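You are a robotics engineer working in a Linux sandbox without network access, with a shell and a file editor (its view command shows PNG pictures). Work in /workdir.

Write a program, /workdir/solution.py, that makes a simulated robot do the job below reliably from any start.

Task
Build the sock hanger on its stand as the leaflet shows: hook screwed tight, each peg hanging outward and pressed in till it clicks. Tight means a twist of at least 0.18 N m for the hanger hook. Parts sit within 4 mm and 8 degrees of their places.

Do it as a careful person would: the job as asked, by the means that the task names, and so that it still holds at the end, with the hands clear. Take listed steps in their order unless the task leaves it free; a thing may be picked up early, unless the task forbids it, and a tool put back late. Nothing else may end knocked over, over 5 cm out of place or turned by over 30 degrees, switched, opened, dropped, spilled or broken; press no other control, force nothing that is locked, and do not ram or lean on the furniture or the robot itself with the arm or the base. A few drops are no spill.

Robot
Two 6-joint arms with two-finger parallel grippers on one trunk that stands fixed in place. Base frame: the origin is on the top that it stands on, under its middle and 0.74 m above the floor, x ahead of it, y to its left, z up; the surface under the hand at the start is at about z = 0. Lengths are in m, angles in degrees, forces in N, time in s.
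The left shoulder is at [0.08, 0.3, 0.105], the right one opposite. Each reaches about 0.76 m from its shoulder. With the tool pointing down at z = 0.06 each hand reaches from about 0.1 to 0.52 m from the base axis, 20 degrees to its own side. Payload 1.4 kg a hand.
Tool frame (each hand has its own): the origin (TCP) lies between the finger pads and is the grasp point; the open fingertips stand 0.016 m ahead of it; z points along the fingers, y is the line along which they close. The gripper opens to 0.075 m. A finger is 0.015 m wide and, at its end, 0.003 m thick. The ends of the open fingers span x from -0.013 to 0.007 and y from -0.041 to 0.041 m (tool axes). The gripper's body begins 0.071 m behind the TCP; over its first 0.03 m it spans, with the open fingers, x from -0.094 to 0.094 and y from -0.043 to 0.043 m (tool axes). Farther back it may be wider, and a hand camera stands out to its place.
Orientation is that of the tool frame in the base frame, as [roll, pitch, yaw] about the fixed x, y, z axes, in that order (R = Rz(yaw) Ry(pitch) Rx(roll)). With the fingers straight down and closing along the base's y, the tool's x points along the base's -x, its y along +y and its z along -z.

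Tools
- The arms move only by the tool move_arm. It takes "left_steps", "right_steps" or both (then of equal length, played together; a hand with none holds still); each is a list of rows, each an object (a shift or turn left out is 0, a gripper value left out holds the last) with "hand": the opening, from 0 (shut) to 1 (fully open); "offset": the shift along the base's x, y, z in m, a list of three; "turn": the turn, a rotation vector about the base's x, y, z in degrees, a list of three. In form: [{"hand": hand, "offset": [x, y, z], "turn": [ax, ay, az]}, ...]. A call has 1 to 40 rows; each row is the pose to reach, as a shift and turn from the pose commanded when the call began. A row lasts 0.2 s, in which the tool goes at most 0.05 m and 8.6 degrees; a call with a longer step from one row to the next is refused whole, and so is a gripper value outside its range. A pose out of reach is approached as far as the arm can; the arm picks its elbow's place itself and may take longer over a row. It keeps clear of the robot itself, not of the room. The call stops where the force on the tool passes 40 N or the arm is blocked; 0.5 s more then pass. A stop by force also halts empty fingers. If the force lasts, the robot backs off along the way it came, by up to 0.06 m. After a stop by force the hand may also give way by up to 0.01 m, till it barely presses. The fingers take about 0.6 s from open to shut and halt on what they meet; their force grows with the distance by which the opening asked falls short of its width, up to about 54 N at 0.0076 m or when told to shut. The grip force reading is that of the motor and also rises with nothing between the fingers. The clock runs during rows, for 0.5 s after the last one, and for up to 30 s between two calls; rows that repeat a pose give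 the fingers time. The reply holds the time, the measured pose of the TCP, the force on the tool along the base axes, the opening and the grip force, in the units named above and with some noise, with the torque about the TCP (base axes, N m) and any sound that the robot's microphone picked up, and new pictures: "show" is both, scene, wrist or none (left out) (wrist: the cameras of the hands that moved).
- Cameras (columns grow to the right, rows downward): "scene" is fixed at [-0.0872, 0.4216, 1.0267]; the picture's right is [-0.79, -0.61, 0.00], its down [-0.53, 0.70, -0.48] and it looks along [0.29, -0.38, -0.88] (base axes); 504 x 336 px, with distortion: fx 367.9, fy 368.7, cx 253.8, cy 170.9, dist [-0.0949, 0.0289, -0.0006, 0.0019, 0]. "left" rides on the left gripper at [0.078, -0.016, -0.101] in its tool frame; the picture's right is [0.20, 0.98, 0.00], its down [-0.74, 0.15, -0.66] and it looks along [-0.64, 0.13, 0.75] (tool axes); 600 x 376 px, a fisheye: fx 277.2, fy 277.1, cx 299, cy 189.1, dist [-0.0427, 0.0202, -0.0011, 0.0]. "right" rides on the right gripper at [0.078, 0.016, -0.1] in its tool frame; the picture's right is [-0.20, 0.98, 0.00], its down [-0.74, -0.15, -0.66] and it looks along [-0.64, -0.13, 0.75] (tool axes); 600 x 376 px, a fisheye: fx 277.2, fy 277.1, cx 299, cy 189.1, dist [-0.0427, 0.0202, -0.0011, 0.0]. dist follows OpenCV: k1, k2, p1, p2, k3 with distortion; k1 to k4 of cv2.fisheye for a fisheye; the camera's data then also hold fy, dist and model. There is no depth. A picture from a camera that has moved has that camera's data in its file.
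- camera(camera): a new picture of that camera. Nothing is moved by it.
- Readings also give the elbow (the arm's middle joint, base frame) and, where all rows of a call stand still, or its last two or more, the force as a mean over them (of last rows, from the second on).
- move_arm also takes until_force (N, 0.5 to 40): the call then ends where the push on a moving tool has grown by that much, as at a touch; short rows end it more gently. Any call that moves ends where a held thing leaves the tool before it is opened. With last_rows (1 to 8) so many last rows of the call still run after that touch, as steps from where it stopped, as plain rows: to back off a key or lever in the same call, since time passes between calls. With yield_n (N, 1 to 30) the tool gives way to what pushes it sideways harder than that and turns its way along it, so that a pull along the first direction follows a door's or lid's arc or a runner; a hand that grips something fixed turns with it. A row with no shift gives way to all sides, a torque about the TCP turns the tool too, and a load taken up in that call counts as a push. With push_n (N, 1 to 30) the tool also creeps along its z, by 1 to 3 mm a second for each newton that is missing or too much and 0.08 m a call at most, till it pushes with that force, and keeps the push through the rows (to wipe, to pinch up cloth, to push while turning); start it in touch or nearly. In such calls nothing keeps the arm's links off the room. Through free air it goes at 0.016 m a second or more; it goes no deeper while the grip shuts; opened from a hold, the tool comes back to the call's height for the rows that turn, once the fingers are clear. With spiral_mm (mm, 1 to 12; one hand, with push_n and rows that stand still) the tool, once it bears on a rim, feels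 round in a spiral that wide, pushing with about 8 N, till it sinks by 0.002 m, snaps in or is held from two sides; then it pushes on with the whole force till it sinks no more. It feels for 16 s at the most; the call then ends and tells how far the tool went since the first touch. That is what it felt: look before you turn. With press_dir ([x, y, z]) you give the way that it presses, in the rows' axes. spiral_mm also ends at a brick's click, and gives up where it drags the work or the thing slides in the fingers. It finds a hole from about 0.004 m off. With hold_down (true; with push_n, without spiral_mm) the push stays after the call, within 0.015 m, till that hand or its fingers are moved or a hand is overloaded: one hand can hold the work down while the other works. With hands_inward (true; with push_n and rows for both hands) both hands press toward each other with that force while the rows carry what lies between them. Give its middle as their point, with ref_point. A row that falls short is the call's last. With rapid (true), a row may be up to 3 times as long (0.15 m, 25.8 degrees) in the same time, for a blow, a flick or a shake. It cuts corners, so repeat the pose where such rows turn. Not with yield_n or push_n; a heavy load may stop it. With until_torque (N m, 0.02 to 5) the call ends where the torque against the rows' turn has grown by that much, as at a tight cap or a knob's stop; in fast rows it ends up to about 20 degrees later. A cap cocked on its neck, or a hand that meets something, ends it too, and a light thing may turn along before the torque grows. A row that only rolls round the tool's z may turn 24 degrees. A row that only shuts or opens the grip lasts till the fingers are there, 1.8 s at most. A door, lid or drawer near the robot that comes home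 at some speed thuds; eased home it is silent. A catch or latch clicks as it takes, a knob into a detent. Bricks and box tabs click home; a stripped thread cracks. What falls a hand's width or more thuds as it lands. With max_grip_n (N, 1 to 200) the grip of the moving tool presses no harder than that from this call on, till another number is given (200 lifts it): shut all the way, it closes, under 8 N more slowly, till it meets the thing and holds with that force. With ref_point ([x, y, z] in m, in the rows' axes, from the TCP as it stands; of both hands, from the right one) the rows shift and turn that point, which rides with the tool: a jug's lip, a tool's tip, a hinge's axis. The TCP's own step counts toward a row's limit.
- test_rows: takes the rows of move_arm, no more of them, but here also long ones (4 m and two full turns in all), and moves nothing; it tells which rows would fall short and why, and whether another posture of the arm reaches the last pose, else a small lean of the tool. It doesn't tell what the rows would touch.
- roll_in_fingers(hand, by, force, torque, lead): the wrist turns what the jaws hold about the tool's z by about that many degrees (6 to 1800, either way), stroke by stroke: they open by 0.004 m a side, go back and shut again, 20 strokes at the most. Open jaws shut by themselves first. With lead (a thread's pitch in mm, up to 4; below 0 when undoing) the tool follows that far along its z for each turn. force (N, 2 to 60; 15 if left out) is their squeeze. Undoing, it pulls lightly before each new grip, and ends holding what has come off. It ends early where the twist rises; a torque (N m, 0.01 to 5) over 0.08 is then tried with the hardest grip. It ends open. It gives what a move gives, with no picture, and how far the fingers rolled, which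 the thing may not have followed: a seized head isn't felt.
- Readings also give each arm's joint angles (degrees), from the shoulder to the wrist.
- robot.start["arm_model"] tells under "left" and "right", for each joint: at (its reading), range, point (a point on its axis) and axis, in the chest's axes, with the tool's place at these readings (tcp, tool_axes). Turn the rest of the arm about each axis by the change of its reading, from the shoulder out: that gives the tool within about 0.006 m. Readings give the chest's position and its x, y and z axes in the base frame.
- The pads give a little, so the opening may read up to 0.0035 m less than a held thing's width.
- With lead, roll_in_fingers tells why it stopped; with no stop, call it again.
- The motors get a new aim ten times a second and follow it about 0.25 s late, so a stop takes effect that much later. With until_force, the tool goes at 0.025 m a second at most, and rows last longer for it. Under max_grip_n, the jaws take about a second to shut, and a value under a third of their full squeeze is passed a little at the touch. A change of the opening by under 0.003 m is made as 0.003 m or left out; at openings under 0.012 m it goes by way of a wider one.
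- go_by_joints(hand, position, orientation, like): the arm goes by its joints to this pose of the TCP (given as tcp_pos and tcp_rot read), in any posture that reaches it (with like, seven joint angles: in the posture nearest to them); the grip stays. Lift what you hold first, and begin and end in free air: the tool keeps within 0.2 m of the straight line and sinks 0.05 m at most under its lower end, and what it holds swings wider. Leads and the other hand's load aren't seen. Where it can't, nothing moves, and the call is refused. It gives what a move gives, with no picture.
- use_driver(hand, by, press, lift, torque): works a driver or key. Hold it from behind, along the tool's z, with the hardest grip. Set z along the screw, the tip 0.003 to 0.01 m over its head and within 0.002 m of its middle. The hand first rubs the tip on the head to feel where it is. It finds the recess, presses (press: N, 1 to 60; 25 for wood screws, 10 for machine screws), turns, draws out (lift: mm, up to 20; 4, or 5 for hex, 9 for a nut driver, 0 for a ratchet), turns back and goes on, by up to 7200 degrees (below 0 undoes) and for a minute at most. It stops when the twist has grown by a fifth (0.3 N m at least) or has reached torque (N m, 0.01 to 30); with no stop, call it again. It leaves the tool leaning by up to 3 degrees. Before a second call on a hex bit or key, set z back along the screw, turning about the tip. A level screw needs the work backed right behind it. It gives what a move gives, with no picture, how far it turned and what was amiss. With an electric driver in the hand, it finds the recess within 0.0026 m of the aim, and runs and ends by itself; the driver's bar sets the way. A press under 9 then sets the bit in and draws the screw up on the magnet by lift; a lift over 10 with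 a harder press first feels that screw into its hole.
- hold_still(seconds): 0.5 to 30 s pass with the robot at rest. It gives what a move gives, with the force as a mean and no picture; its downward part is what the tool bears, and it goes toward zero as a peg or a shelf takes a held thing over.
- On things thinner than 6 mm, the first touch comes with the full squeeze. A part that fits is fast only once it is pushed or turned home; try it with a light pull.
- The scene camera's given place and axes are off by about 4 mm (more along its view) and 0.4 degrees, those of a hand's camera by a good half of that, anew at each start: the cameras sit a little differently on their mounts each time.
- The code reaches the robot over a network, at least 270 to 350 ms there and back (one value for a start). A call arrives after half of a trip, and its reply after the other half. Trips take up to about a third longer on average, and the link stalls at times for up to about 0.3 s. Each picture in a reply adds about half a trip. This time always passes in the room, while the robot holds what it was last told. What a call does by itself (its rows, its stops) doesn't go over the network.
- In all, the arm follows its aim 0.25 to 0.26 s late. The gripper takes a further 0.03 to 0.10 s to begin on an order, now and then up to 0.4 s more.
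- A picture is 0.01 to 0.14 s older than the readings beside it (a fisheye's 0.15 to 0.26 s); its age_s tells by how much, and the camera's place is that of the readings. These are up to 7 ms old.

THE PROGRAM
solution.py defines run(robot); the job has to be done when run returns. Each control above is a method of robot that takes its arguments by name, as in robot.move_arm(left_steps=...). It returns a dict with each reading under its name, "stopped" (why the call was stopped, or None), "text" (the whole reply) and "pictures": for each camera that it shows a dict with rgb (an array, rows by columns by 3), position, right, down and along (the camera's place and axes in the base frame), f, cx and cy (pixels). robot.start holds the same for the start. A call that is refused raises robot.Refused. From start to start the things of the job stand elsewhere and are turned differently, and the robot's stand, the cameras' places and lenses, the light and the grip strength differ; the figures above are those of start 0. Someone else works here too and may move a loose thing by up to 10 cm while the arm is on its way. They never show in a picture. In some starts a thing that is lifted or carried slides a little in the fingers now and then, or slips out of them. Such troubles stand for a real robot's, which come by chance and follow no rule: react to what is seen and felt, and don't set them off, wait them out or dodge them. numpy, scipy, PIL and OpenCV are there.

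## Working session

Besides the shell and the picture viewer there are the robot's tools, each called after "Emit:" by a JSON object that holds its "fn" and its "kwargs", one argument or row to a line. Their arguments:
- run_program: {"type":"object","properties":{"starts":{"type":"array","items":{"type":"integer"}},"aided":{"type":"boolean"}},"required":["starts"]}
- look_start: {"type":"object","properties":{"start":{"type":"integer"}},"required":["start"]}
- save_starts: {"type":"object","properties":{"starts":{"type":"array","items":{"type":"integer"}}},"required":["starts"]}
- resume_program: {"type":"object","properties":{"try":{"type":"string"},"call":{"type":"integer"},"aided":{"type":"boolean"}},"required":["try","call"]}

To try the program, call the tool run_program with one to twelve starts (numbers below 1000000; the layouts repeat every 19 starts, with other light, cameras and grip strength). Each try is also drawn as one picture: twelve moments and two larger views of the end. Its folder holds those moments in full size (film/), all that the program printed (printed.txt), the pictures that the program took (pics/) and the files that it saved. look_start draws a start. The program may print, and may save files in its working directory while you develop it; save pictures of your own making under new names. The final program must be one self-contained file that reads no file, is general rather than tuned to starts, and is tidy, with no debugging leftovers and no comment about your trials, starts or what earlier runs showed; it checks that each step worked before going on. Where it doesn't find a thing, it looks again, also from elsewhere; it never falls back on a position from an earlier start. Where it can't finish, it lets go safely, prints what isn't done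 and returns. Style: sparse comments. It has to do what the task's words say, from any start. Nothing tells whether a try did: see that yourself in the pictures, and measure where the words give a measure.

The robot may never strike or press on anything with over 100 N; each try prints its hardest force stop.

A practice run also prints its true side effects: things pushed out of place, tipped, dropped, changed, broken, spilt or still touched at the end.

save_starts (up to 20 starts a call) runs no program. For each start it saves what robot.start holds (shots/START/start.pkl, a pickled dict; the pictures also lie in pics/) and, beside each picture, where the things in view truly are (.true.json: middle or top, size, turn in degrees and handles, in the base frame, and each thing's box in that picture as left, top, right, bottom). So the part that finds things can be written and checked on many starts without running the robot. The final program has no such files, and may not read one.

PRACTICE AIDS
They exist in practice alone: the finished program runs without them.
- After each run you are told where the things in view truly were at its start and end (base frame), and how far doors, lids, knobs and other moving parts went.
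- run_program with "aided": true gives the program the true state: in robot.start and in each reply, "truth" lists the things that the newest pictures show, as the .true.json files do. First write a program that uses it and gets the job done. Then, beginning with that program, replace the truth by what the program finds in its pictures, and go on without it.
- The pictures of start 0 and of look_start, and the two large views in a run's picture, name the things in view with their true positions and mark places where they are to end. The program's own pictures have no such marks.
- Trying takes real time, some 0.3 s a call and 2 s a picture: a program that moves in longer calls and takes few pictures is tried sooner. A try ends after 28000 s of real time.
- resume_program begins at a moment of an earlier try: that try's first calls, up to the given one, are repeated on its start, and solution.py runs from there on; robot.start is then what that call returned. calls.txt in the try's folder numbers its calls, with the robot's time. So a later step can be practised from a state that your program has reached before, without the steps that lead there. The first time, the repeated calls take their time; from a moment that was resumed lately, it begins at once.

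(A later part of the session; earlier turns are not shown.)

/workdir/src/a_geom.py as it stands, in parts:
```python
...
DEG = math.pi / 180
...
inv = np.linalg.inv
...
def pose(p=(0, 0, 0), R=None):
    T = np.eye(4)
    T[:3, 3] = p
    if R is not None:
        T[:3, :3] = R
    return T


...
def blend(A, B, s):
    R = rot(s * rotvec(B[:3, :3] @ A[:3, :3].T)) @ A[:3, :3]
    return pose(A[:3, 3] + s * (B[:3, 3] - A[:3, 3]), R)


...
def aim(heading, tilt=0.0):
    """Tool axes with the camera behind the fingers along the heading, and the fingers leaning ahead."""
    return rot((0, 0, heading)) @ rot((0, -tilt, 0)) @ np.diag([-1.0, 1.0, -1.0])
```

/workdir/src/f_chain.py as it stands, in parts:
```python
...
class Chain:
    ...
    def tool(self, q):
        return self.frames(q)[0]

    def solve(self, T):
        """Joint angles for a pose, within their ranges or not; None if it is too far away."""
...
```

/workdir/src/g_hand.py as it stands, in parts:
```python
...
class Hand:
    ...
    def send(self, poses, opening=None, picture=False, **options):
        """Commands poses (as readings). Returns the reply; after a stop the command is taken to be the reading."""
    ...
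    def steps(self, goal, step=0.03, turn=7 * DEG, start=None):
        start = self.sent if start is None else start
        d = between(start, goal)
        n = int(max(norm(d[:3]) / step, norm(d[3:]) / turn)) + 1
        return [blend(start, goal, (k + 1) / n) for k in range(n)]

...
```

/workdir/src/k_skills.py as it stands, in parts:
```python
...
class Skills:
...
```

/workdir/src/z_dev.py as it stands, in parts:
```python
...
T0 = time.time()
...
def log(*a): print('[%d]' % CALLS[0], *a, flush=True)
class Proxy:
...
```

```bash
cd /workdir && cat src/h_kinds.py src/i_world.py src/j_plan.py
```

```text
# ---------------------------------------------------------------- kinds of part, and ways to hold them

class Grasp:
    """The tool's pose in a part's frame, from where the fingertips end (mm) and how the tool points (degrees)."""

    def __init__(self, tip, heading, tilt, width, cost=0.0, spare=7, frame=np.eye(4)):
        R = aim(heading * DEG, tilt * DEG)
        low = (6 if tilt >= 0 else -6) * R[2, 0]
        self.T = frame @ pose((np.array(tip) - R @ (1, 0, 15.5) - low * UP) * MM, R)
        self.width, self.open, self.cost = width * MM, (width + 2 * spare) * MM, cost
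        self.name = (tuple(tip), heading, tilt)


class Kind:
    """hover: how far over its grasp a hand stops to look; lift: how far the part first goes straight up."""

    def __init__(self, name, shape, count, hover, lift, grasps, period=2 * math.pi):
        self.name, self.shape, self.count, self.period = name, shape, count, period
        self.hover, self.lift = hover, lift
        self.grasps = sorted(grasps, key=lambda g: g.cost)
        self.rests = [pose((0, 0, -shape.box[0][2]))]


def lean_cost(tilt, best):
    return abs(tilt - best) / 20 + max(0, -tilt) / 20


ARMS = Kind("arm", ARM, 8, 0.04, 0.022, [
    Grasp((x, 0, 2), heading, tilt, 11.7, lean_cost(tilt, 20) + abs(x - 38) / 15 + heading / 400)
    for x in (38, 26, 56) for heading in (0, 180) for tilt in range(-20, 46, 10)])
HUBS = Kind("hub", HUB, 1, 0.05, 0.025, [
    Grasp((0, 0, 33.5), heading, tilt, 14.1, lean_cost(tilt, 25), 10)
    for heading in range(0, 360, 15) for tilt in range(5, 46, 10)], 45 * DEG)
COVERS = Kind("cover", COVER, 1, 0.04, 0.025, [
    Grasp((0, 0, 5.5), heading, tilt, 27.4, lean_cost(tilt, 25), 10)
    for heading in range(0, 360, 15) for tilt in range(5, 46, 10)], 0.0)
HOOKS = Kind("hook", HOOK, 1, 0.045, 0.02, [
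    Grasp((ahead * math.sin(tilt * DEG) * 12, 0, 68), heading, tilt, 6.4, lean_cost(tilt, 30), 12)
    for heading, ahead in ((0, 1), (180, -1)) for tilt in range(10, 51, 10)])
PEGS = Kind("peg", PEG, 8, 0.035, 0.026, [
    Grasp(tip, heading, tilt, width, cost + lean_cost(tilt, 15), 6)
    for tip, headings, width, cost in (((3, 0, 1.5), (0, 180), 11.7, 0.0), ((17, 0, 1.5), (0, 180), 11.7, 0.5),
                                       ((21, 0, 8.5), (90, 270), 19.7, 1.0))
    for heading in headings for tilt in range(-25, 51, 10)])
KINDS = (HUBS, COVERS, ARMS, HOOKS, PEGS)


# ---------------------------------------------------------------- what stands where

ON_TABLE = doubt(8, 8, 0.15, 0.1, 0.1, 10)


def on_table(spots):
    return (spots[:, 0] > 0.0) & (spots[:, 0] < 0.75) & (np.abs(spots[:, 1]) < 0.8)


class Thing:
    """A part or a fixture. While it is held, T is its pose in the tool's frame."""

    def __init__(self, shape, T, kind=None, cov=None):
        self.shape, self.T, self.kind, self.cov = shape, T, kind, cov
        self.built, self.racked, self.grasp, self.hand = False, False, None, None
        self.sure = 0.0

    def middle(self):
        return apply(self.T, self.shape.middle)

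    def body(self, cov):
        """For fitting; the doubt is along upright axes through its middle."""
        return Body(self.shape, self.T, cov, pivot=inv(self.T) @ flat(*self.middle(), yaw_of(self.T)))


class World:
    def __init__(self, hands):
        self.hands, self.things = hands, []
        self.stand = self.leaflet = self.rack = None

    def of(self, kind, built=None):
        return [t for t in self.things if t.kind is kind and built in (None, t.built)]

    def fixtures(self):
        return [t for t in (self.stand, self.leaflet, self.rack) if t]

    def standing(self, but=()):
        return [t for t in self.fixtures() + self.things if t.hand is None and t not in but]

    def blockers(self, but=()):
        return [Body(t.shape, t.T) for t in self.standing(but)]

    def mask_robot(self, view, camera, hands):
        view.free[view.cover([(s, inv(camera) @ T) for h in hands for s, T in h.links()], 1)] = 0

    def scan(self, view, eye, shape, places, yaws, cov, tries=4):
        """The best fit of something that stands on the table at one of many places."""
        use = np.flatnonzero(shape.N1[:, 2] + shape.N2[:, 2] > (0.3 if shape is STAND else -2))
        use = use[::1 + len(use) // 90]
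        M, found = inv(eye.T) @ batch_poses(np.c_[places, np.zeros((len(places), 4))]), []
        for yaw in yaws:
            R = rot(UP * yaw)
            gain = nearness(view, M, shape.P[use] @ R.T, shape.along[use] @ R.T, None, 2.0)
            for _ in range(tries):
                k = np.argmax(gain)
                found.append((gain[k], flat(*places[k], 0, yaw)))
                gain[norm(places - places[k], axis=1) < 0.02] = 0
        bodies = [Body(shape, T, cov) for _, T in sorted(found, key=lambda f: -f[0])[:2 * tries]]
        body = max(bodies, key=lambda b: search(view, eye, [b], b, self.blockers(), count=60, rounds=5, blur=3))
        body.prior = body.T.copy()
        refine(view, eye, [body], self.blockers())
        return body

    def find_fixtures(self, view, eye):
        def grid(x0, x1, y0, y1, step):
            return np.mgrid[x0:x1:step, y0:y1:step].reshape(2, -1).T

        if not self.stand:
            body = self.scan(view, eye, STAND, grid(0.2, 0.62, -0.45, 0.5, 0.007), np.array([0, 30, -30]) * DEG,
                             doubt(6, 6, 0.1, 0.01, 0.01, 12))
            if body.score < 0.55:
                return
            self.stand = Thing(STAND, flat(*body.T[:2, 3], 0, wrap(yaw_of(body.T), 90 * DEG)))
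        x, y = self.stand.T[:2, 3]
        if not self.leaflet:
            body = self.scan(view, eye, LEAFLET, grid(x + 0.08, x + 0.3, y - 0.25, y + 0.25, 0.005),
                             np.arange(-15, 16, 2) * DEG, doubt(4, 4, 0.1, 0.01, 0.01, 1.5))
            if body.score < 0.4:
                return
            self.leaflet = Thing(LEAFLET, flat(*body.T[:2, 3], 0, yaw_of(body.T)), cov=doubt(3, 3, 0.1, 0.1, 0.1, 0.7))
        if not self.rack:
            self.find_rack(view, eye)

    def unexplained(self, view, eye, colour, but=()):
        """The pixels of a colour that nothing known accounts for."""
        known = [(t.shape, t.T) for t in self.standing(but) if t.shape.colour == colour or t is self.leaflet]
        known += [(t.shape, t.hand.T @ t.T) for t in self.things if t.hand]
        return (view.colour(colour) > 0.5) & (view.free > 0) & ~view.cover([(s, inv(eye.T) @ T) for s, T in known], 2)

    def find_rack(self, view, eye):
        v, u = np.nonzero(self.unexplained(view, eye, "yellow"))
        spots = view.on_level(eye.T, np.c_[u, v], 0.055)[:, :2] if len(u) else np.zeros((0, 2))
        spots = spots[on_table(spots)]
        if len(spots) < 60:
            return
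        shapes = [(RACK, np.eye(4)), (HOOK, HOOK_ON_RACK)] + [(PEG, L) for L in PEGS_IN_RACK]
        middle, cov = shift(0.05, 0.075, 0), doubt(20, 30, 0.1, 0.01, 0.01, 7)
        bodies = [Body(shapes, flat(*np.median(spots, 0), 0, yaw) @ inv(middle), cov, pivot=middle)
                  for yaw in np.arange(0, 360, 15) * DEG]
        body = max(bodies, key=lambda b: search(view, eye, [b], b, count=80, rounds=3, blur=3))
        body.prior = body.T.copy()
        search(view, eye, [body], body, cov=doubt(6, 25, 0.1, 0.01, 0.01, 3), blur=3)
        if refine(view, eye, [body]) > 0.35:
            self.rack = Thing(RACK, flat(*body.T[:2, 3], 0, yaw_of(body.T)), cov=doubt(4, 4, 0.1, 0.1, 0.1, 1))
            for shape, L in shapes[1:]:
                self.things.append(Thing(shape, self.rack.T @ L, PEGS if shape is PEG else HOOKS))
                self.things[-1].racked, self.things[-1].sure = True, 0.8

    def judge(self, view, eye, body, blob, blockers):
        """How well a fitted body explains a patch of colour and the edges in it, and how much of it shows."""
        whole = view.cover(body.placed(eye))
        own = whole & (view.free > 0)
        drawn = np.ones(blob.shape, np.uint8)
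        for part in edge_points(view, eye, [body], blockers)[0]:
            u, v = np.rint(part[2]).astype(int).T
            drawn[v, u] = 0
        near = cv2.distanceTransform(drawn, cv2.DIST_L2, 3)
        edges = view.edge_pixels() & (cv2.dilate(blob.astype(np.uint8), np.ones((3, 3))) > 0) & (view.free > 0)
        explained = np.mean(near[edges] < 3) if edges.any() else 0.0
        match = (body.score * explained * (own & blob).sum() / max(1, (own | blob).sum())) ** (1 / 3)
        return match, (own & blob).sum() / max(1, whole.sum())

    def identify(self, view, eye, blob, kinds, but=()):
        """The part, lying in one of its resting poses, that fits a patch of colour best."""
        v, u = np.nonzero(blob)
        blockers, best = self.blockers(but), (0.0, None)
        for kind in kinds:
            trials = []
            for rest in kind.rests:
                middle = apply(rest, kind.shape.middle)
                spots = view.on_level(eye.T, np.c_[u, v], middle[2])[:, :2]
                centre = spots.mean(0)
                pixel = norm(np.r_[centre, 0] - eye.T[:3, 3]) / view.f[0]
                if not on_table(centre[None])[0] or not 0.3 < norm(spots - centre, axis=1).max() / kind.shape.radius < 2.2:
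                    continue
                for yaw in np.arange(0, kind.period + 1e-6 if rest is kind.rests[0] else 7, 15 * DEG)[:24]:
                    thing = Thing(kind.shape, flat(*centre, 0, yaw) @ shift(-middle[0], -middle[1], 0) @ rest, kind)
                    body = thing.body(ON_TABLE)
                    trials.append((search(view, eye, [body], body, count=40, rounds=3, blur=max(2.0, 0.004 / pixel)), thing, body))
            for _, thing, body in sorted(trials, key=lambda t: -t[0])[:5]:
                body.prior = body.T.copy()
                search(view, eye, [body], body, blockers, doubt(3, 3, 0.15, 0.1, 0.1, 4), count=60, rounds=5, blur=3)
                refine(view, eye, [body], blockers, reaches=(3, 2))
                match, shown = self.judge(view, eye, body, blob, blockers)
                if match > best[0]:
                    thing.T, thing.sure = body.T, match * min(1.0, shown + 0.15)
                    best = match, thing
        return best[1] if best[0] > 0.6 else None

    def discover(self, view, eye):
        """Adds the parts that show in a picture and are missing or only guessed at so far."""
        still = Body([], eye.T)
        for colour in ("blue", "teal"):
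            kinds = [k for k in KINDS if k.shape.colour == colour and sum(t.sure > 0.7 for t in self.of(k)) < k.count]
            guessed = [t for t in self.things if t.kind in kinds and t.sure <= 0.7]
            n, labels, stats, _ = cv2.connectedComponentsWithStats(self.unexplained(view, still, colour, guessed).astype(np.uint8))
            for k in sorted(range(1, n), key=lambda k: -stats[k, 4])[:12]:
                thing = self.identify(view, still, labels == k, kinds, guessed) if stats[k, 4] >= 25 else None
                if thing:
                    self.add(thing)

    def add(self, thing):
        same = [t for t in self.things if t.shape.colour == thing.shape.colour and t.hand is None
                and (Obstacles([(t.shape, t.T)]).gap([(thing.shape, thing.T)]) < 0 or norm(t.middle() - thing.middle()) < 0.02)]
        if all(t.sure < thing.sure and not t.built for t in same):
            self.things = [t for t in self.things if t not in same] + [thing]
            if len(self.of(thing.kind)) > thing.kind.count:
                self.things.remove(min(self.of(thing.kind, False), key=lambda t: t.sure))

    def complete(self):
        return all(sum(t.sure > 0.7 for t in self.of(k)) == k.count for k in KINDS)


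# ---------------------------------------------------------------- planning

def obstacles(world, hand, but=(), other=True):
    placed = [(t.shape, t.T) for t in world.standing(but)] + [(MAST, np.eye(4))]
    for h in world.hands:
        placed.append((POST, pose((*h.chain.base[:2], 0))))
        if other and h is not hand:
            placed += h.links()
    return Obstacles(placed)


def strain(hand, T, opening, around, rise):
    """The cost of working at T and of rising straight from it; None if the arm can't or the hand would touch."""
    room = hand.room(T)
    if room < 4 * DEG:
        return None
    room = min(room, hand.room(raised(T, rise)))
    if room < 2 * DEG or lowest(hand.shapes(T, opening)[2:]) < 0.008:
        return None
    gap = 0.012
    for dz in (0, rise / 2, rise):
        shapes = hand.shapes(raised(T, dz), opening)
        gap = min(around.gap(shapes[2:], gap + 0.003, 0.005) - 0.003, around.gap(shapes[:2], gap - 0.005, 0.0005) + 0.005)
        if gap < 0.0056:
            return None
    return 1.5 * max(0, 1 - room / (12 * DEG)) + 2 * (1 - gap / 0.012)


def lifted(hand, q, dz):
    """Joint angles that hold the tool higher, leaning it outward as far as that takes."""
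    T, _, axes = hand.chain.frames(q)
    for lean in range(0, 61, 10):
        up = hand.chain.solve(pose(T[:3, 3] + dz * UP, rot(-axes[1] * lean * DEG) @ T[:3, :3]))
        if hand.chain.room(up) > 2 * DEG:
            return up
    return None


def route(hand, goal, around, opening, margin=0.022):
    """Joint angles to pass through from where the hand is to the goal, keeping clear of everything."""
    def where(q):
        return hand.corrected(hand.chain.tool(q), q)[0]

    def clearance(T, need):
        shapes = hand.shapes(T, opening) + ([(hand.thing.shape, T @ hand.thing.T)] if hand.thing else [])
        return min(lowest(shapes), around.gap(shapes, need + 0.001, need - 0.001))

    def size(d):
        return norm(d * [0.4, 0.4, 0.35, 0.2, 0.2, 0.12], axis=-1)

    def passable(q):
        T = where(q)
        need = min([margin] + [gap - 0.002 + 0.25 * norm(T[:3, 3] - E[:3, 3]) for E, gap in ends])
        return clearance(T, need) >= need

    def free(a, b):
        n = int(size(b - a) / 0.015) + 2
        return all(passable(a + (b - a) * k / n) for k in sorted(range(1, n), key=lambda k: -(k & -k)))

    nodes = [np.clip(hand.q, hand.chain.lo, hand.chain.hi), goal]
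    ends = []
    for T in map(where, nodes):
        shapes = hand.shapes(T, opening) + ([(hand.thing.shape, T @ hand.thing.T)] if hand.thing else [])
        ends.append((T, min(lowest(shapes), around.gap(shapes, margin, -1))))
    checked = {}
    for batch in range(8):
        if batch == 0:
            more = [lifted(hand, nodes[0] + s * (goal - nodes[0]), dz) for s in (0, 0.5, 1) for dz in (0.03, 0.07, 0.12, 0.18)]
        else:
            more = [lifted(hand, nodes[0] + RANDOM.choice([0, 1, RANDOM.random()]) * (goal - nodes[0])
                           + RANDOM.standard_normal(6) * RANDOM.uniform(3, 15) * DEG, RANDOM.uniform(0, 0.16)) for _ in range(20)]
        nodes += [q for q in more if q is not None and passable(q)]
        Q = np.array(nodes)
        cost = size(Q[:, None] - Q[None]) + 0.01
        for (i, j), ok in checked.items():
            cost[i, j] = cost[j, i] = cost[i, j] * ok
        for _ in range(60):
            length, before = dijkstra(cost, indices=0, return_predecessors=True)
            if np.isinf(length[1]):
                break
            path = [1]
            while path[-1]:
                path.append(before[path[-1]])
            for i, j in (sorted(pair) for pair in zip(path, path[1:])):
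                if (i, j) not in checked:
                    checked[i, j] = free(nodes[i], nodes[j])
                if not checked[i, j]:
                    cost[i, j] = cost[j, i] = 0
                    break
            else:
                return [nodes[i] for i in path[::-1]]
    raise Trouble("no free way for the arm")
```

```bash
cd /workdir && cat src/k_skills.py src/z_dev.py exp/e1.py build.py lib.py
```

```text
# ---------------------------------------------------------------- looking, travelling, picking up

JOSTLED = doubt(0.3, 0.3, 0.05, 0.05, 0.05, 0.5)
IN_HAND = doubt(1.5, 0.5, 1.5, 0.6, 3, 0.8)
WIDE_OPEN = 0.055


class Lost(Trouble):
    """A part is not where it was thought to be."""


class Skills:
    def __init__(self, robot):
        self.robot = robot
        self.hands = [Hand(robot, name) for name in HANDS]
        self.world = World(self.hands)

    def other(self, hand):
        return self.hands[hand is self.hands[0]]

    def look(self, hand, reply=None, focus=None, spread=ON_TABLE):
        """Fits what is known to a picture of a hand's camera. Returns the bodies by thing."""
        world = self.world
        if reply is None or hand.name not in reply["pictures"]:
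            reply = self.robot.camera(camera=hand.name)
        view, eye = hand.view(reply), hand.eye()
        world.mask_robot(view, eye.T, [self.other(hand)])

        def shows(thing):
            X = apply(inv(eye.T), thing.middle())
            return norm(X) < 0.3 + 2 * thing.shape.radius and X[2] > 0.4 * norm(X) - thing.shape.radius

        shown = [t for t in world.standing() if shows(t)]
        bodies = {t: t.body(t.cov + JOSTLED if t.built else t.cov) for t in shown
                  if (t.built or t.kind is None) and t is not focus}
        racked = [t for t in shown if t.racked and t is not focus and world.rack in bodies]
        for t in racked:
            bodies[t] = Body(t.shape, t.T, doubt(1, 1, 0.3, 1, 1, 1.5), weight=0.5)
        blockers = [Body(t.shape, t.T) for t in shown if t not in bodies and t is not focus]
        if hand.thing:
            bodies[hand.thing] = Body(hand.thing.shape, inv(hand.mount) @ hand.thing.T, IN_HAND, True, inv(hand.thing.T))
        anchors = [b for t, b in bodies.items() if t is not world.leaflet]
        unsure = math.sqrt(np.trace(eye.cov[:3, :3]) + 0.12 ** 2 * np.trace(eye.cov[3:, 3:]))
        if unsure > 0.002:
            tries = []
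            for _ in range(3 if unsure > 0.006 else 1):
                eye.T = eye.prior.copy()
                tries.append((search(view, eye, anchors, eye, blockers, blur=min(8.0, 2 + 700 * unsure)), eye.T))
            value, eye.T = max(tries, key=lambda t: t[0])
            if value < 0.45:
                eye.T = eye.prior.copy()
        rest = list(bodies.values()) + blockers
        if focus:
            body = bodies[focus] = self.find(view, eye, focus, rest, spread, min(unsure, 0.01))
        if hand.thing:
            body = bodies[hand.thing]
            search(view, eye, [body], body, [b for b in rest if b is not body], count=150, rounds=7, blur=5)
            body.prior = blend(body.prior, body.T, 0.5)
        refine(view, eye, list(bodies.values()), blockers)
        if any(b.score > 0.45 and b.seen > 30 for b in bodies.values() if not b.held):
            hand.learn(eye)
        for t, b in bodies.items():
            if b.score > 0.45 and b.seen > 25 and b.cov is not None:
                if t is world.rack:
                    for part in world.things:
                        if part.racked and part not in bodies:
                            part.T = b.T @ inv(t.T) @ part.T
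                t.T = hand.mount @ b.T if b.held else b.T
                if t.built or t.kind is None:
                    t.cov = b.left + doubt(0.1, 0.1, 0.02, 0.02, 0.02, 0.05)
        self.seen = view, eye
        return bodies

    def find(self, view, eye, thing, blockers, spread, unsure):
        """Searches round where a thing was; an arm is also tried end for end."""
        starts = [thing.T]
        if thing.kind is ARMS and not thing.built and thing.sure < 1:
            starts.append(pose(thing.middle()) @ flat(0, 0, 0, math.pi) @ pose(-thing.middle()) @ thing.T)
        best = None
        for T in starts:
            body = Thing(thing.shape, T).body(spread)
            cov = spread + doubt(*[400 * unsure] * 3, *[100 * unsure] * 3)
            value = search(view, eye, [body], body, blockers, cov, blur=8 if spread[0, 0] > 1e-5 else 4)
            if best is None or value > best[0]:
                best = value, body
        body = best[1]
        d = body.off() * [1, 1, 0, 0, 0, 1]
        body.prior = nudge(body.prior @ body.pivot, d) @ inv(body.pivot)
        return body

    def travel(self, hand, T, opening=None, picture=False, but=()):
        """To a true pose, round everything that is known."""
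        read, q = hand.reach(T)
        if hand.chain.room(q) < 0:
            raise Trouble("a place is out of reach")
        span = hand.width() if opening is None else max(opening, hand.opening)
        path = route(hand, q, obstacles(self.world, hand, but), span)
        poses, fix = [], inv(hand.chain.tool(hand.q)) @ hand.read
        for a, b in zip(path, path[1:]):
            track = [hand.chain.tool(a + (b - a) * s) @ fix for s in np.linspace(0, 1, 9)]
            d = np.array([between(A, B) for A, B in zip(track, track[1:])])
            n = int(8 * max(norm(d[:, :3], axis=1).max() / 0.04, norm(d[:, 3:], axis=1).max() / (7.5 * DEG))) + 1
            shares = np.r_[0.4, np.arange(1, n + 1) + 0.2, n + 0.8] / (n + 1)
            poses += [hand.chain.tool(a + (b - a) * s) @ fix for s in list(shares) + [1]]
        hand.droop *= 0.5
        poses[-1] = hand.leading(read, q, path[-2])
        rows = []
        for P in poses:
            rows += hand.steps(P, 0.048, 8.4 * DEG, rows[-1] if rows else None)
        reply = hand.send(rows, opening, picture)
        if reply["stopped"]:
            raise Trouble(f"the {hand.name} arm was stopped: {reply['stopped']}")
        return reply

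    def park(self, hand, azimuth=65):
        """Folds an arm up, high and pointing to its own side."""
        azimuth *= DEG * np.sign(hand.chain.base[1])
        T = pose(hand.chain.base * [1, 1, 0] + rot(UP * azimuth) @ (0.23, 0, 0.23), aim(azimuth, 25 * DEG))
        if norm(hand.miss(T)) > 0.03:
            self.travel(hand, T)

    def glance(self):
        reply = self.robot.camera(camera="scene")
        view = View(reply["pictures"]["scene"])
        eye = Body([], view.T)
        self.world.mask_robot(view, view.T, self.hands)
        self.world.find_fixtures(view, eye)
        if self.world.leaflet:
            self.world.discover(view, eye)

    def survey(self):
        for azimuth in (None, 75, 20, 110):
            if azimuth is not None:
                for hand in self.hands:
                    self.park(hand, azimuth)
            self.glance()
            if self.world.complete():
                return

    def get_bearings(self, hand):
        """Pictures of a fixture from a few sides, from which the filter learns the arm's error."""
        base = hand.chain.base
        spots = [self.world.stand.middle(), self.world.rack.middle()]
        target = spots[int(norm((spots[0] - base)[:2]) > 0.55)]
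        way = math.atan2(*(target - base)[1::-1])
        for turn, tilt, height in ((0, 25, 0.2), (45, 20, 0.17), (-45, 20, 0.17)):
            for back in (0.03, 0.06, 0.1):
                T = pose(target * [1, 1, 0] + rot(UP * way) @ (-back, 0, height), aim(way + turn * DEG, tilt * DEG))
                if hand.room(T) > 3 * DEG and obstacles(self.world, hand).gap(hand.shapes(T, STROKE), 0.035) > 0.03:
                    reply = self.travel(hand, T, STROKE if turn == 0 else WIDE_OPEN, picture=True)
                    hand.find_fingers(reply)
                    self.look(hand, reply)
                    break

    def pick(self, hand, thing, grasp):
        hover = thing.kind.hover
        for _ in range(3):
            reply = self.travel(hand, self.above(hand, thing.T @ grasp.T, hover), max(WIDE_OPEN, grasp.open), picture=True)
            before = thing.T
            self.locate(hand, thing, reply, ON_TABLE)
            if strain(hand, thing.T @ grasp.T, grasp.open, obstacles(self.world, hand, [thing]), thing.kind.lift) is None:
                raise Trouble(f"the {thing.kind.name} lies otherwise than it seemed")
            moved = between(before @ grasp.T, thing.T @ grasp.T)
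            if norm(moved[:3]) < 0.02 and norm(moved[3:]) < 15 * DEG:
                break
        hand.go(self.above(hand, thing.T @ grasp.T, 0.7 * hover), opening=grasp.open)
        reply = hand.go(raised(thing.T @ grasp.T, 0.006), step=0.008, picture=True)
        self.locate(hand, thing, reply, doubt(2, 2, 0.15, 0.1, 0.1, 2))
        hand.settle(thing.T @ grasp.T, (0.9, 0.9, 0.9), tries=5)
        offset = between(grasp.T, inv(thing.T) @ hand.T) * [1, 0, 1, 0, 1, 0]
        hand.grip(0.0)
        if abs(hand.opening - grasp.width + 0.001) > 0.003:
            hand.grip(grasp.open)
            hand.go(self.above(hand, hand.T, hover))
            raise Lost(f"the fingers missed the {thing.kind.name}")
        thing.T, thing.hand, thing.grasp, thing.racked, hand.thing = inv(nudge(grasp.T, offset)), hand, grasp, False, thing
        return hand.go(self.above(hand, hand.T, thing.kind.lift), step=0.008)

    def above(self, hand, T, height):
        """As far above a pose as asked, or as the arm gets."""
        for share in (1, 0.85, 0.7, 0.55, 0.4):
            if hand.room(raised(T, share * height)) > 1.5 * DEG:
                break
        return raised(T, share * height)

    def locate(self, hand, thing, reply, spread):
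        body = self.look(hand, reply, thing, spread)[thing]
        if body.score < 0.5 or body.seen < 25:
            raise Lost(f"the {thing.kind.name} is not where it was")
        thing.sure = 1.0


# ================================================================ DEV ONLY
import pickle, time, os, traceback
np.set_printoptions(suppress=True, linewidth=200, precision=2)
CALLS = [0]
T0 = time.time()
def mm(v): return np.round(np.asarray(v) * 1000, 1)
def six(d): return np.round(np.asarray(d) / UNITS, 1)
def log(*a): print('[%d]' % CALLS[0], *a, flush=True)
class Proxy:
    def __init__(self, robot): self.r = robot; self.start = robot.start; self.Refused = robot.Refused; self.last = robot.start; self.truth = None
    def __getattr__(self, name):
        f = getattr(self.r, name)
        def call(**kw):
            CALLS[0] += 1
            r = f(**kw); self.last = r
            extra = [l for l in r['text'].split('\n') if not l.startswith(('time', 'left_', 'right_', 'chest', 'left joints', 'right joints'))]
            if (extra or r['stopped']) and name != 'camera': log('   ', name, 'stopped:', r['stopped'], extra)
            if r.get('truth'): self.truth = r['truth']
            return r
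        return call
def thing_name(t): return t.kind.name if t.kind else {STAND: 'stand', RACK: 'rack', LEAFLET: 'leaf'}[t.shape]
_look = Skills.look
def dev_look(self, hand, *a, **kw):
    t0 = time.time(); bodies = _look(self, hand, *a, **kw); view, eye = self.seen
    log('look', hand.name, 'eye', six(eye.off()), ' '.join('%s%s:%.2f/%d%s' % ('*' if b.held else '', thing_name(t), b.score, b.seen, str(six(b.off())).replace('  ', ' ') if (b.held or (t.kind and not t.built and not t.racked)) else '') for t, b in bodies.items() if b.seen), '%.1fs' % (time.time() - t0))
    im = cv2.resize(view.rgb[:, :, ::-1], None, fx=2, fy=2, interpolation=cv2.INTER_CUBIC)
    m = cv2.resize(view.free, None, fx=2, fy=2, interpolation=cv2.INTER_NEAREST) == 0
    im[m] = im[m] * 0.8 + 25
    bl = [Body(t.shape, t.T) for t in self.world.standing() if t not in bodies]
    for b, parts in zip(bodies.values(), edge_points(view, eye, list(bodies.values()), bl)):
        for p in parts:
            for u, v in p[2]: cv2.circle(im, (int((u * 2 + .5) * 16), int((v * 2 + .5) * 16)), 10, (255, 0, 255) if b.held else (0, 0, 255), -1, cv2.LINE_AA, 4)
    os.makedirs('ov', exist_ok=True); cv2.imwrite('ov/%04d_%s.jpg' % (CALLS[0], hand.name), im[::-1, ::-1], [1, 85])
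    pickle.dump((hand.name, hand.mount, hand.width(), hand.q, hand.lash, hand.read, eye.T, eye.prior, [(thing_name(t), b.T, b.held, b.score, b.seen, t.built) for t, b in bodies.items()]), open('ov/%04d.pkl' % CALLS[0], 'wb'))
    return bodies
Skills.look = dev_look
def singletons():
    out = {}
    for k, v in globals().items():
        if isinstance(v, (Shape, Kind)) or (isinstance(v, type) and v.__module__ == Shape.__module__): out[k] = v
    return out
def save(job, name):
    S = {id(v): k for k, v in singletons().items()}; S[id(job.robot)] = 'ROBOT'; memo = {}
    def enc(o):
        if id(o) in S: return ('@', S[id(o)])
        if type(o).__module__ == Shape.__module__:
            if id(o) not in memo:
                memo[id(o)] = None; memo[id(o)] = (type(o).__name__, {k: enc(v) for k, v in o.__dict__.items() if k != 'seen'})
            return ('#', id(o))
        if isinstance(o, (list, tuple)): return ('L' if isinstance(o, list) else 'T', [enc(v) for v in o])
        if isinstance(o, dict): return ('D', [(enc(k), enc(v)) for k, v in o.items()])
        return ('=', o)
    root = enc(job)
    pickle.dump((root, memo, CALLS[0]), open('ck_%04d.pkl' % CALLS[0], 'wb')); log('CHECKPOINT', name, 'real %.0fs' % (time.time() - T0), 'sim', job.robot.last.get('time'))
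def load(path, robot):
    root, memo, n = pickle.load(open(path, 'rb')); S = singletons(); S['ROBOT'] = robot
    objs = {k: object.__new__(S[c]) for k, (c, _) in memo.items()}
    def dec(o):
        t, v = o
        return S[v] if t == '@' else objs[v] if t == '#' else [dec(x) for x in v] if t == 'L' else tuple(dec(x) for x in v) if t == 'T' else {dec(a): dec(b) for a, b in v} if t == 'D' else v
    for k, (c, d) in memo.items(): objs[k].__dict__.update({a: dec(b) for a, b in d.items()})
    CALLS[0] = n
    return dec(root)
def state(hand, T=None, point=(0, 0, 0), tag=''):
    log(tag, hand.name, 'pos', mm(apply(hand.T, point)), 'miss', mm(hand.miss(T, point)) if T is not None else '', 'rot', six(between(T, hand.T))[3:] if T is not None else '', 'F', hand.force, 'M', hand.torque, 'open', mm(hand.opening), 'room %.0f' % (hand.chain.room(hand.q) / DEG))
def choose(job, thing, goals, rise):
    best=None
    for hand in job.hands:
        ar=obstacles(job.world,hand,[thing],False)
        for g in thing.kind.grasps:
            if best and g.cost>=best[0]: break
            a=strain(hand,thing.T@g.T,g.open,ar,thing.kind.lift)
            if a is None: continue
            for G in goals:
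                b=strain(hand,G@g.T,g.open,ar,rise)
                if b is None: continue
                c=a+b+g.cost+abs(hand.chain.solve(G@g.T)[5])*.3+abs(hand.chain.solve(thing.T@g.T)[5])*.3
                if best is None or c<best[0]: best=c,hand,g,G
    return best
def run(robot):
    robot=Proxy(robot)
    job=Skills(robot); w=job.world
    for h in job.hands: h.find_fingers(robot.start); log('mount',six(between(inv(h.read)@View(robot.start['pictures'][h.name]).T,h.mount)))
    job.survey()
    for t in w.fixtures()+w.things: log(thing_name(t),mm(t.middle()),round(yaw_of(t.T)/DEG),round(t.sure,2))
    for h in job.hands: job.park(h)
    for h in job.hands:
        job.get_bearings(h); job.park(h)
    save(job,'bearings')
    hub=w.of(HUBS)[0]
    c,hand,g,G=choose(job,hub,[w.stand.T@flat(0,0,.07,a*90*DEG) for a in range(4)],.025)
    log(c,hand.name,g.name)
    job.pick(hand,hub,g); state(hand)
    job.look(hand)
    r=job.travel(hand,raised(G@inv(hub.T),.024),picture=True); job.look(hand,r)
    save(job,'over')
    for i in range(2):
        T=raised(G@inv(hub.T),.017); pt=hub.T[:3,3]
        for k in range(4):
            hand.go(T); state(hand,T,pt)
        job.look(hand)
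    save(job,'settled')
    for dz in (15,13,11,9,7):
        T=raised(G@inv(hub.T),dz*MM); hand.go(T,touching=True); state(hand,T,pt)
    job.look(hand)
    robot.camera(camera='scene')
import sys,glob
# build.py            -> final solution.py
# build.py exp.py [ck] -> dev build with the experiment's run()
src=''.join(open(f).read() for f in sorted(glob.glob('/workdir/src/[a-y]_*.py')))
if len(sys.argv)>1:
    src+=open('/workdir/src/z_dev.py').read()+'\nCK=%r\n'%('/workdir/'+sys.argv[2] if len(sys.argv)>2 else None)+open(sys.argv[1]).read()
compile(src,'solution.py','exec')
open('/workdir/solution.py','w').write(src); print(len(src.split('\n')),'lines')
import glob,os,json,pickle,sys,time
for f in sorted(glob.glob('/workdir/src/[a-y]_*.py')): exec(compile(open(f).read(),f,'exec'))
np.set_printoptions(suppress=True,linewidth=200,precision=2)
def loadv(path):
    p=json.load(open(path[:-4]+'.json')); p['rgb']=cv2.imread(path)[:,:,::-1].copy(); v=View(p); v.name=path; return v
def shot(k): return pickle.load(open(f'/workdir/shots/{k}/start.pkl','rb'))
def truths(k):
    out={}
    for c in ('scene','left','right'):
        for t in json.load(open(f'/workdir/shots/{k}/pics/000_{c}.true.json'))['things']: out[(t['name'],tuple(t['centre']))]=t
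    return list(out.values())
def overlay(view,objs,C):
    out=[np.zeros((0,2))]; Ts=[(s,inv(C)@T) for s,T in objs]
    for k,(s,T) in enumerate(Ts):
        i,uv,n=visible(view,s,T,Ts[:k]+Ts[k+1:]); out.append(uv)
    return np.vstack(out)
```

```bash
cd /workdir && cat runs/005_start0/printed.txt | cut -c1-220; ls runs/005_start0 runs/005_start0/ov
```

```text
[0] mount [-2.2 -1.3 -4.9  0.1 -0.1 -0.1]
[0] mount [-0.4 -1.8 -2.5  0.  -0.1 -0.1]
[10] stand [375.9  20.3  44.8] 0 0.0
[10] leaf [664.8  -7.2 132.2] 1 0.0
[10] rack [ 331.3 -276.1   13.6] -89 0.0
[10] hook [ 444.8 -272.9   53.2] -89 0.8
[10] peg [ 213.8 -233.9   41.9] -89 0.8
[10] peg [ 263.8 -232.7   41.9] -89 0.8
[10] peg [ 313.8 -231.6   41.9] -89 0.8
[10] peg [ 363.8 -230.4   41.9] -89 0.8
[10] peg [ 215.5 -305.9   41.9] -89 0.8
[10] peg [ 265.5 -304.7   41.9] -89 0.8
[10] peg [ 315.5 -303.6   41.9] -89 0.8
[10] peg [ 365.5 -302.4   41.9] -89 0.8
[10] cover [ 379.8 -423.4    9.2] 8 0.88
[10] arm [194.5 361.8   7.5] -78 0.7
[10] arm [140.8 113.4   7.3] -81 0.82
[10] arm [213.8 206.3   6.9] 81 0.4
[10] hub [ 230.5 -457.1   31.1] 22 0.78
[10] arm [379.3 334.7   7.3] -87 0.8
[10] arm [488.6 371.7   7.1] -112 0.83
[10] arm [400.  165.1   7.3] -100 0.81
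[10] arm [337.9 168.9   7.1] -69 0.79
[10] arm [276.9 327.9   7.5] -69 0.75
[13] look left eye [ 6.1 -9.4 -4.3 -1.4 -0.6  0.9] stand:0.88/853 leaf:0.82/159 rack:0.75/680 0.4s
[14] look left eye [ 0.6 -5.3  0.3  0.6 -0.   0.2] stand:0.89/818 leaf:0.75/106 rack:0.86/148 peg:0.84/38 0.3s
[15] look left eye [ 2.6  1.  -0.3  0.   0.4 -0.2] stand:0.86/917 leaf:0.79/138 rack:0.72/481 0.2s
[17] look right eye [ 2.8  3.1 -1.5  2.7 -0.3 -2.5] stand:0.90/801 leaf:0.72/178 0.4s
[18] look right eye [-0.7 -0.5  1.1 -0.   0.4 -0.5] stand:0.87/896 leaf:0.71/130 0.2s
[19] look right eye [ 0.9  2.4  0.1  0.1 -0.1 -0.2] stand:0.86/797 leaf:0.67/90 rack:0.83/377 peg:0.61/285 peg:0.65/290 0.3s
[20] CHECKPOINT bearings real 142s sim 77.4
[20] 0.21542492932022386 right ((0, 0, 33.5), 285, 25)
[21] look right eye [ 5.2 -3.3  2.8  0.   0.9  0.2] rack:0.71/157 hub:0.77/733[-2.3 0.9 -0. -0.  0.  0.3] 0.4s
[23] look right eye [ 0.8 -0.2  0.5 -0.1  0.1 -0.2] rack:0.61/194 hub:0.77/612[-0.  0.1 0. -0.  0.  0.4] 0.3s
[30]  right pos [ 226.8 -453.9   75.6] miss  rot  F [ 0.7  0.9 -2.3] M [-0.02 -0.09 -0.02] open 13.0 room 41
[31] look right eye [ 0.4 -0.3  0.2  0.1 -0.   0. ] rack:0.65/189 *hub:0.76/589[-0.1 -0. -0.1 -0.1 -0.2 0.1] 3.3s
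[32] look right eye [ 0.6 -0.4  0.7  0.1  0.1 -0.2] stand:0.83/557 leaf:0.63/96 rack:0.93/128 hook:0.81/190 peg:0.77/13 *hub:0.76/594[ 0.1 0. -0.3 0.4 0.  0.3] 0.4s
[32] CHECKPOINT over real 195s sim 100.1
[33]  right pos [374.8  19.   81. ] miss [-1.1 -1.3 -6. ] rot [ 0.2  0.5 -0.1] F [ 0.1  0.7 -1.6] M [-0.03  0.06 -0.07] open 13.0 room 25
[34]  right pos [375.9  20.1  88.9] miss [-0.  -0.2  1.9] rot [ 0.  -0.2 -0. ] F [2.4 1.6 0.5] M [0.01 0.01 0.01] open 13.0 room 24
[35]  right pos [375.2  19.6  84.2] miss [-0.7 -0.8 -2.8] rot [ 0.2  0.3 -0.1] F [1.2 1.6 0.1] M [-0.06  0.02 -0.01] open 13.0 room 25
[36]  right pos [376.7  21.5  91.1] miss [0.9 1.2 4.1] rot [-0.3 -0.1  0.2] F [-1.7 -1.5 -2.8] M [0.06 0.02 0.  ] open 13.0 room 24
[37] look right eye [ 0.5  1.2 -0.6 -0.1  0.  -0. ] stand:0.84/541 leaf:0.67/100 rack:0.91/110 hook:0.80/183 *hub:0.75/593[-0.  0.1 -0.2 0.1 0.2 -0. ] 1.9s
[38]  right pos [375.6  19.5  83.6] miss [-0.3 -0.9 -3.4] rot [ 0.3  0.3 -0. ] F [1.9 3.5 0.8] M [-0.01  0.06 -0.03] open 13.0 room 25
[39]  right pos [376.1  22.3  89.6] miss [0.2 1.9 2.6] rot [-0.4 -0.2  0.1] F [1.9 3.6 0.6] M [-0.02  0.06 -0.02] open 13.0 room 25
[40]  right pos [375.3  18.4  84.1] miss [-0.5 -2.  -2.9] rot [ 0.3  0.3 -0.3] F [-4.3 -3.3 -3.1] M [ 0.1   0.01 -0.05] open 13.0 room 25
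[41]  right pos [376.   22.   88.4] miss [0.1 1.7 1.4] rot [-0.3 -0.3  0.2] F [3.4 2.8 1.4] M [-0.07  0.01 -0.02] open 13.0 room 25
[42] look right eye [ 0.4 -0.3  0.6  0.1  0.1 -0. ] stand:0.83/559 leaf:0.63/96 rack:0.90/110 hook:0.77/183 *hub:0.74/593[ 0.  0. -0.2 0.  0.2 -0. ] 2.3s
[42] CHECKPOINT settled real 219s sim None
[43]  right pos [375.1  18.5  82. ] miss [-0.9 -1.8 -2.9] rot [ 0.3  0.2 -0.3] F [2.8 3.9 2.3] M [-0.06  0.08  0.  ] open 13.0 room 26
[44]  right pos [375.2  21.7  83.4] miss [-0.7  1.4  0.4] rot [-0.2  0.1  0. ] F [5.4 3.7 1.6] M [-0.08  0.08  0.09] open 13.0 room 26
[45]  right pos [375.9  18.9  81.2] miss [ 0.  -1.5  0.2] rot [ 0.3  0.2 -0.1] F [1.1 3.2 1.6] M [0.   0.01 0.01] open 13.0 room 26
[46]  right pos [374.8  20.1  78.1] miss [-1.2 -0.2 -0.9] rot [-0.2  0.4 -0. ] F [3.1 3.2 0.7] M [-0.06  0.02 -0.02] open 13.0 room 26
[47]  right pos [376.4  18.6  76.3] miss [ 0.5 -1.7 -0.7] rot [ 0.4  0.2 -0.1] F [2.3 1.6 2.3] M [-0.04  0.08 -0.02] open 13.0 room 27
[48] look right eye [ 0.4  0.9 -0.2 -0.2  0.  -0.1] stand:0.84/564 leaf:0.61/88 rack:0.89/109 hook:0.81/178 *hub:0.77/591[-0. -0.1 -0. -0.2 -0.1 -0.1] 2.0s
runs/005_start0:
calls.txt
ck_0020.pkl
ck_0032.pkl
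ck_0042.pkl
film
film.png
ov
pics
printed.txt
solution.py

runs/005_start0/ov:
0013.pkl
0013_left.jpg
0014.pkl
0014_left.jpg
0015.pkl
0015_left.jpg
0017.pkl
0017_right.jpg
0018.pkl
0018_right.jpg
0019.pkl
0019_right.jpg
0021.pkl
0021_right.jpg
0023.pkl
0023_right.jpg
0031.pkl
0031_right.jpg
0032.pkl
0032_right.jpg
0037.pkl
0037_right.jpg
0042.pkl
0042_right.jpg
0048.pkl
0048_right.jpg
```

View /workdir/runs/005_start0/ov/0048_right.jpg

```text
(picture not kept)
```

```bash
cd /workdir && cut -c1-200 runs/005_start0/calls.txt | head -60; ls runs; cat exp/*.py | wc -l; ls old
```

```text
1 0.4 s camera
2 8.6 s move_arm
3 12.5 s move_arm
4 12.8 s camera
5 17.6 s move_arm
6 20.6 s move_arm
7 20.9 s camera
8 25.4 s move_arm
9 29.2 s move_arm
10 29.5 s camera
11 32.9 s move_arm
12 35.5 s move_arm
13 41.0 s move_arm
14 45.0 s move_arm
15 50.0 s move_arm
16 56.2 s move_arm
17 62.3 s move_arm
18 66.2 s move_arm
19 71.1 s move_arm
20 77.4 s move_arm
21 80.3 s move_arm
22 82.4 s move_arm
23 84.5 s move_arm
24 85.9 s move_arm
25 87.0 s move_arm
26 88.0 s move_arm
27 89.0 s move_arm
28 90.0 s move_arm
29 91.4 s move_arm
30 93.0 s move_arm
31 93.3 s camera
32 100.1 s move_arm
33 101.7 s move_arm
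34 102.7 s move_arm
35 103.7 s move_arm
36 104.7 s move_arm
37 105.0 s camera
38 106.4 s move_arm
39 107.4 s move_arm
40 108.4 s move_arm
41 109.4 s move_arm
42 109.7 s camera
43 111.1 s move_arm
44 112.1 s move_arm
45 113.1 s move_arm
46 114.1 s move_arm
47 115.1 s move_arm
48 115.4 s camera
49 116.1 s camera
002_start0
003_start0
004_start0
005_start0
41
src1
```

```bash
cd /workdir && cat > exp/e2.py <<'EOF'
def run(robot):
    robot=Proxy(robot)
    job=Skills(robot); rng=np.random.default_rng(3); out=[]
    for h,T in ((job.hands[1],pose((0.38,-0.12,0.2),aim(35*DEG,25*DEG))),):
        h.send(h.steps(T))
        q0=h.chain.solve(h.sent); c=q0.copy(); fix=inv(h.chain.tool(q0))@h.sent
        out.append((0,1,c.copy(),h.chain.solve(h.read),h.force,h.torque))
        for k in range(45):
            size=[0.15,0.3,0.6,1.2][k%4] if k<36 else 0.0
            c=q0+0.7*(c-q0)+rng.standard_normal(6)*size*DEG if size else c
            if k in (36,39,42): c=c+rng.choice([-1,1],6)*1.2*DEG
            n=1 if k<18 or k>=36 else 3
            h.send([blend(h.sent,h.chain.tool(c)@fix,(i+1)/n) for i in range(n)])
            out.append((size,n,c.copy(),h.chain.solve(h.read),h.force,h.torque))
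            log(size,n,(c-q0)/DEG,(h.chain.solve(h.read)-c)/DEG,h.force)
    pickle.dump(out,open('id.pkl','wb'))
    log('real',time.time()-T0)
EOF
python3 build.py exp/e2.py
```

```text
1509 lines
```

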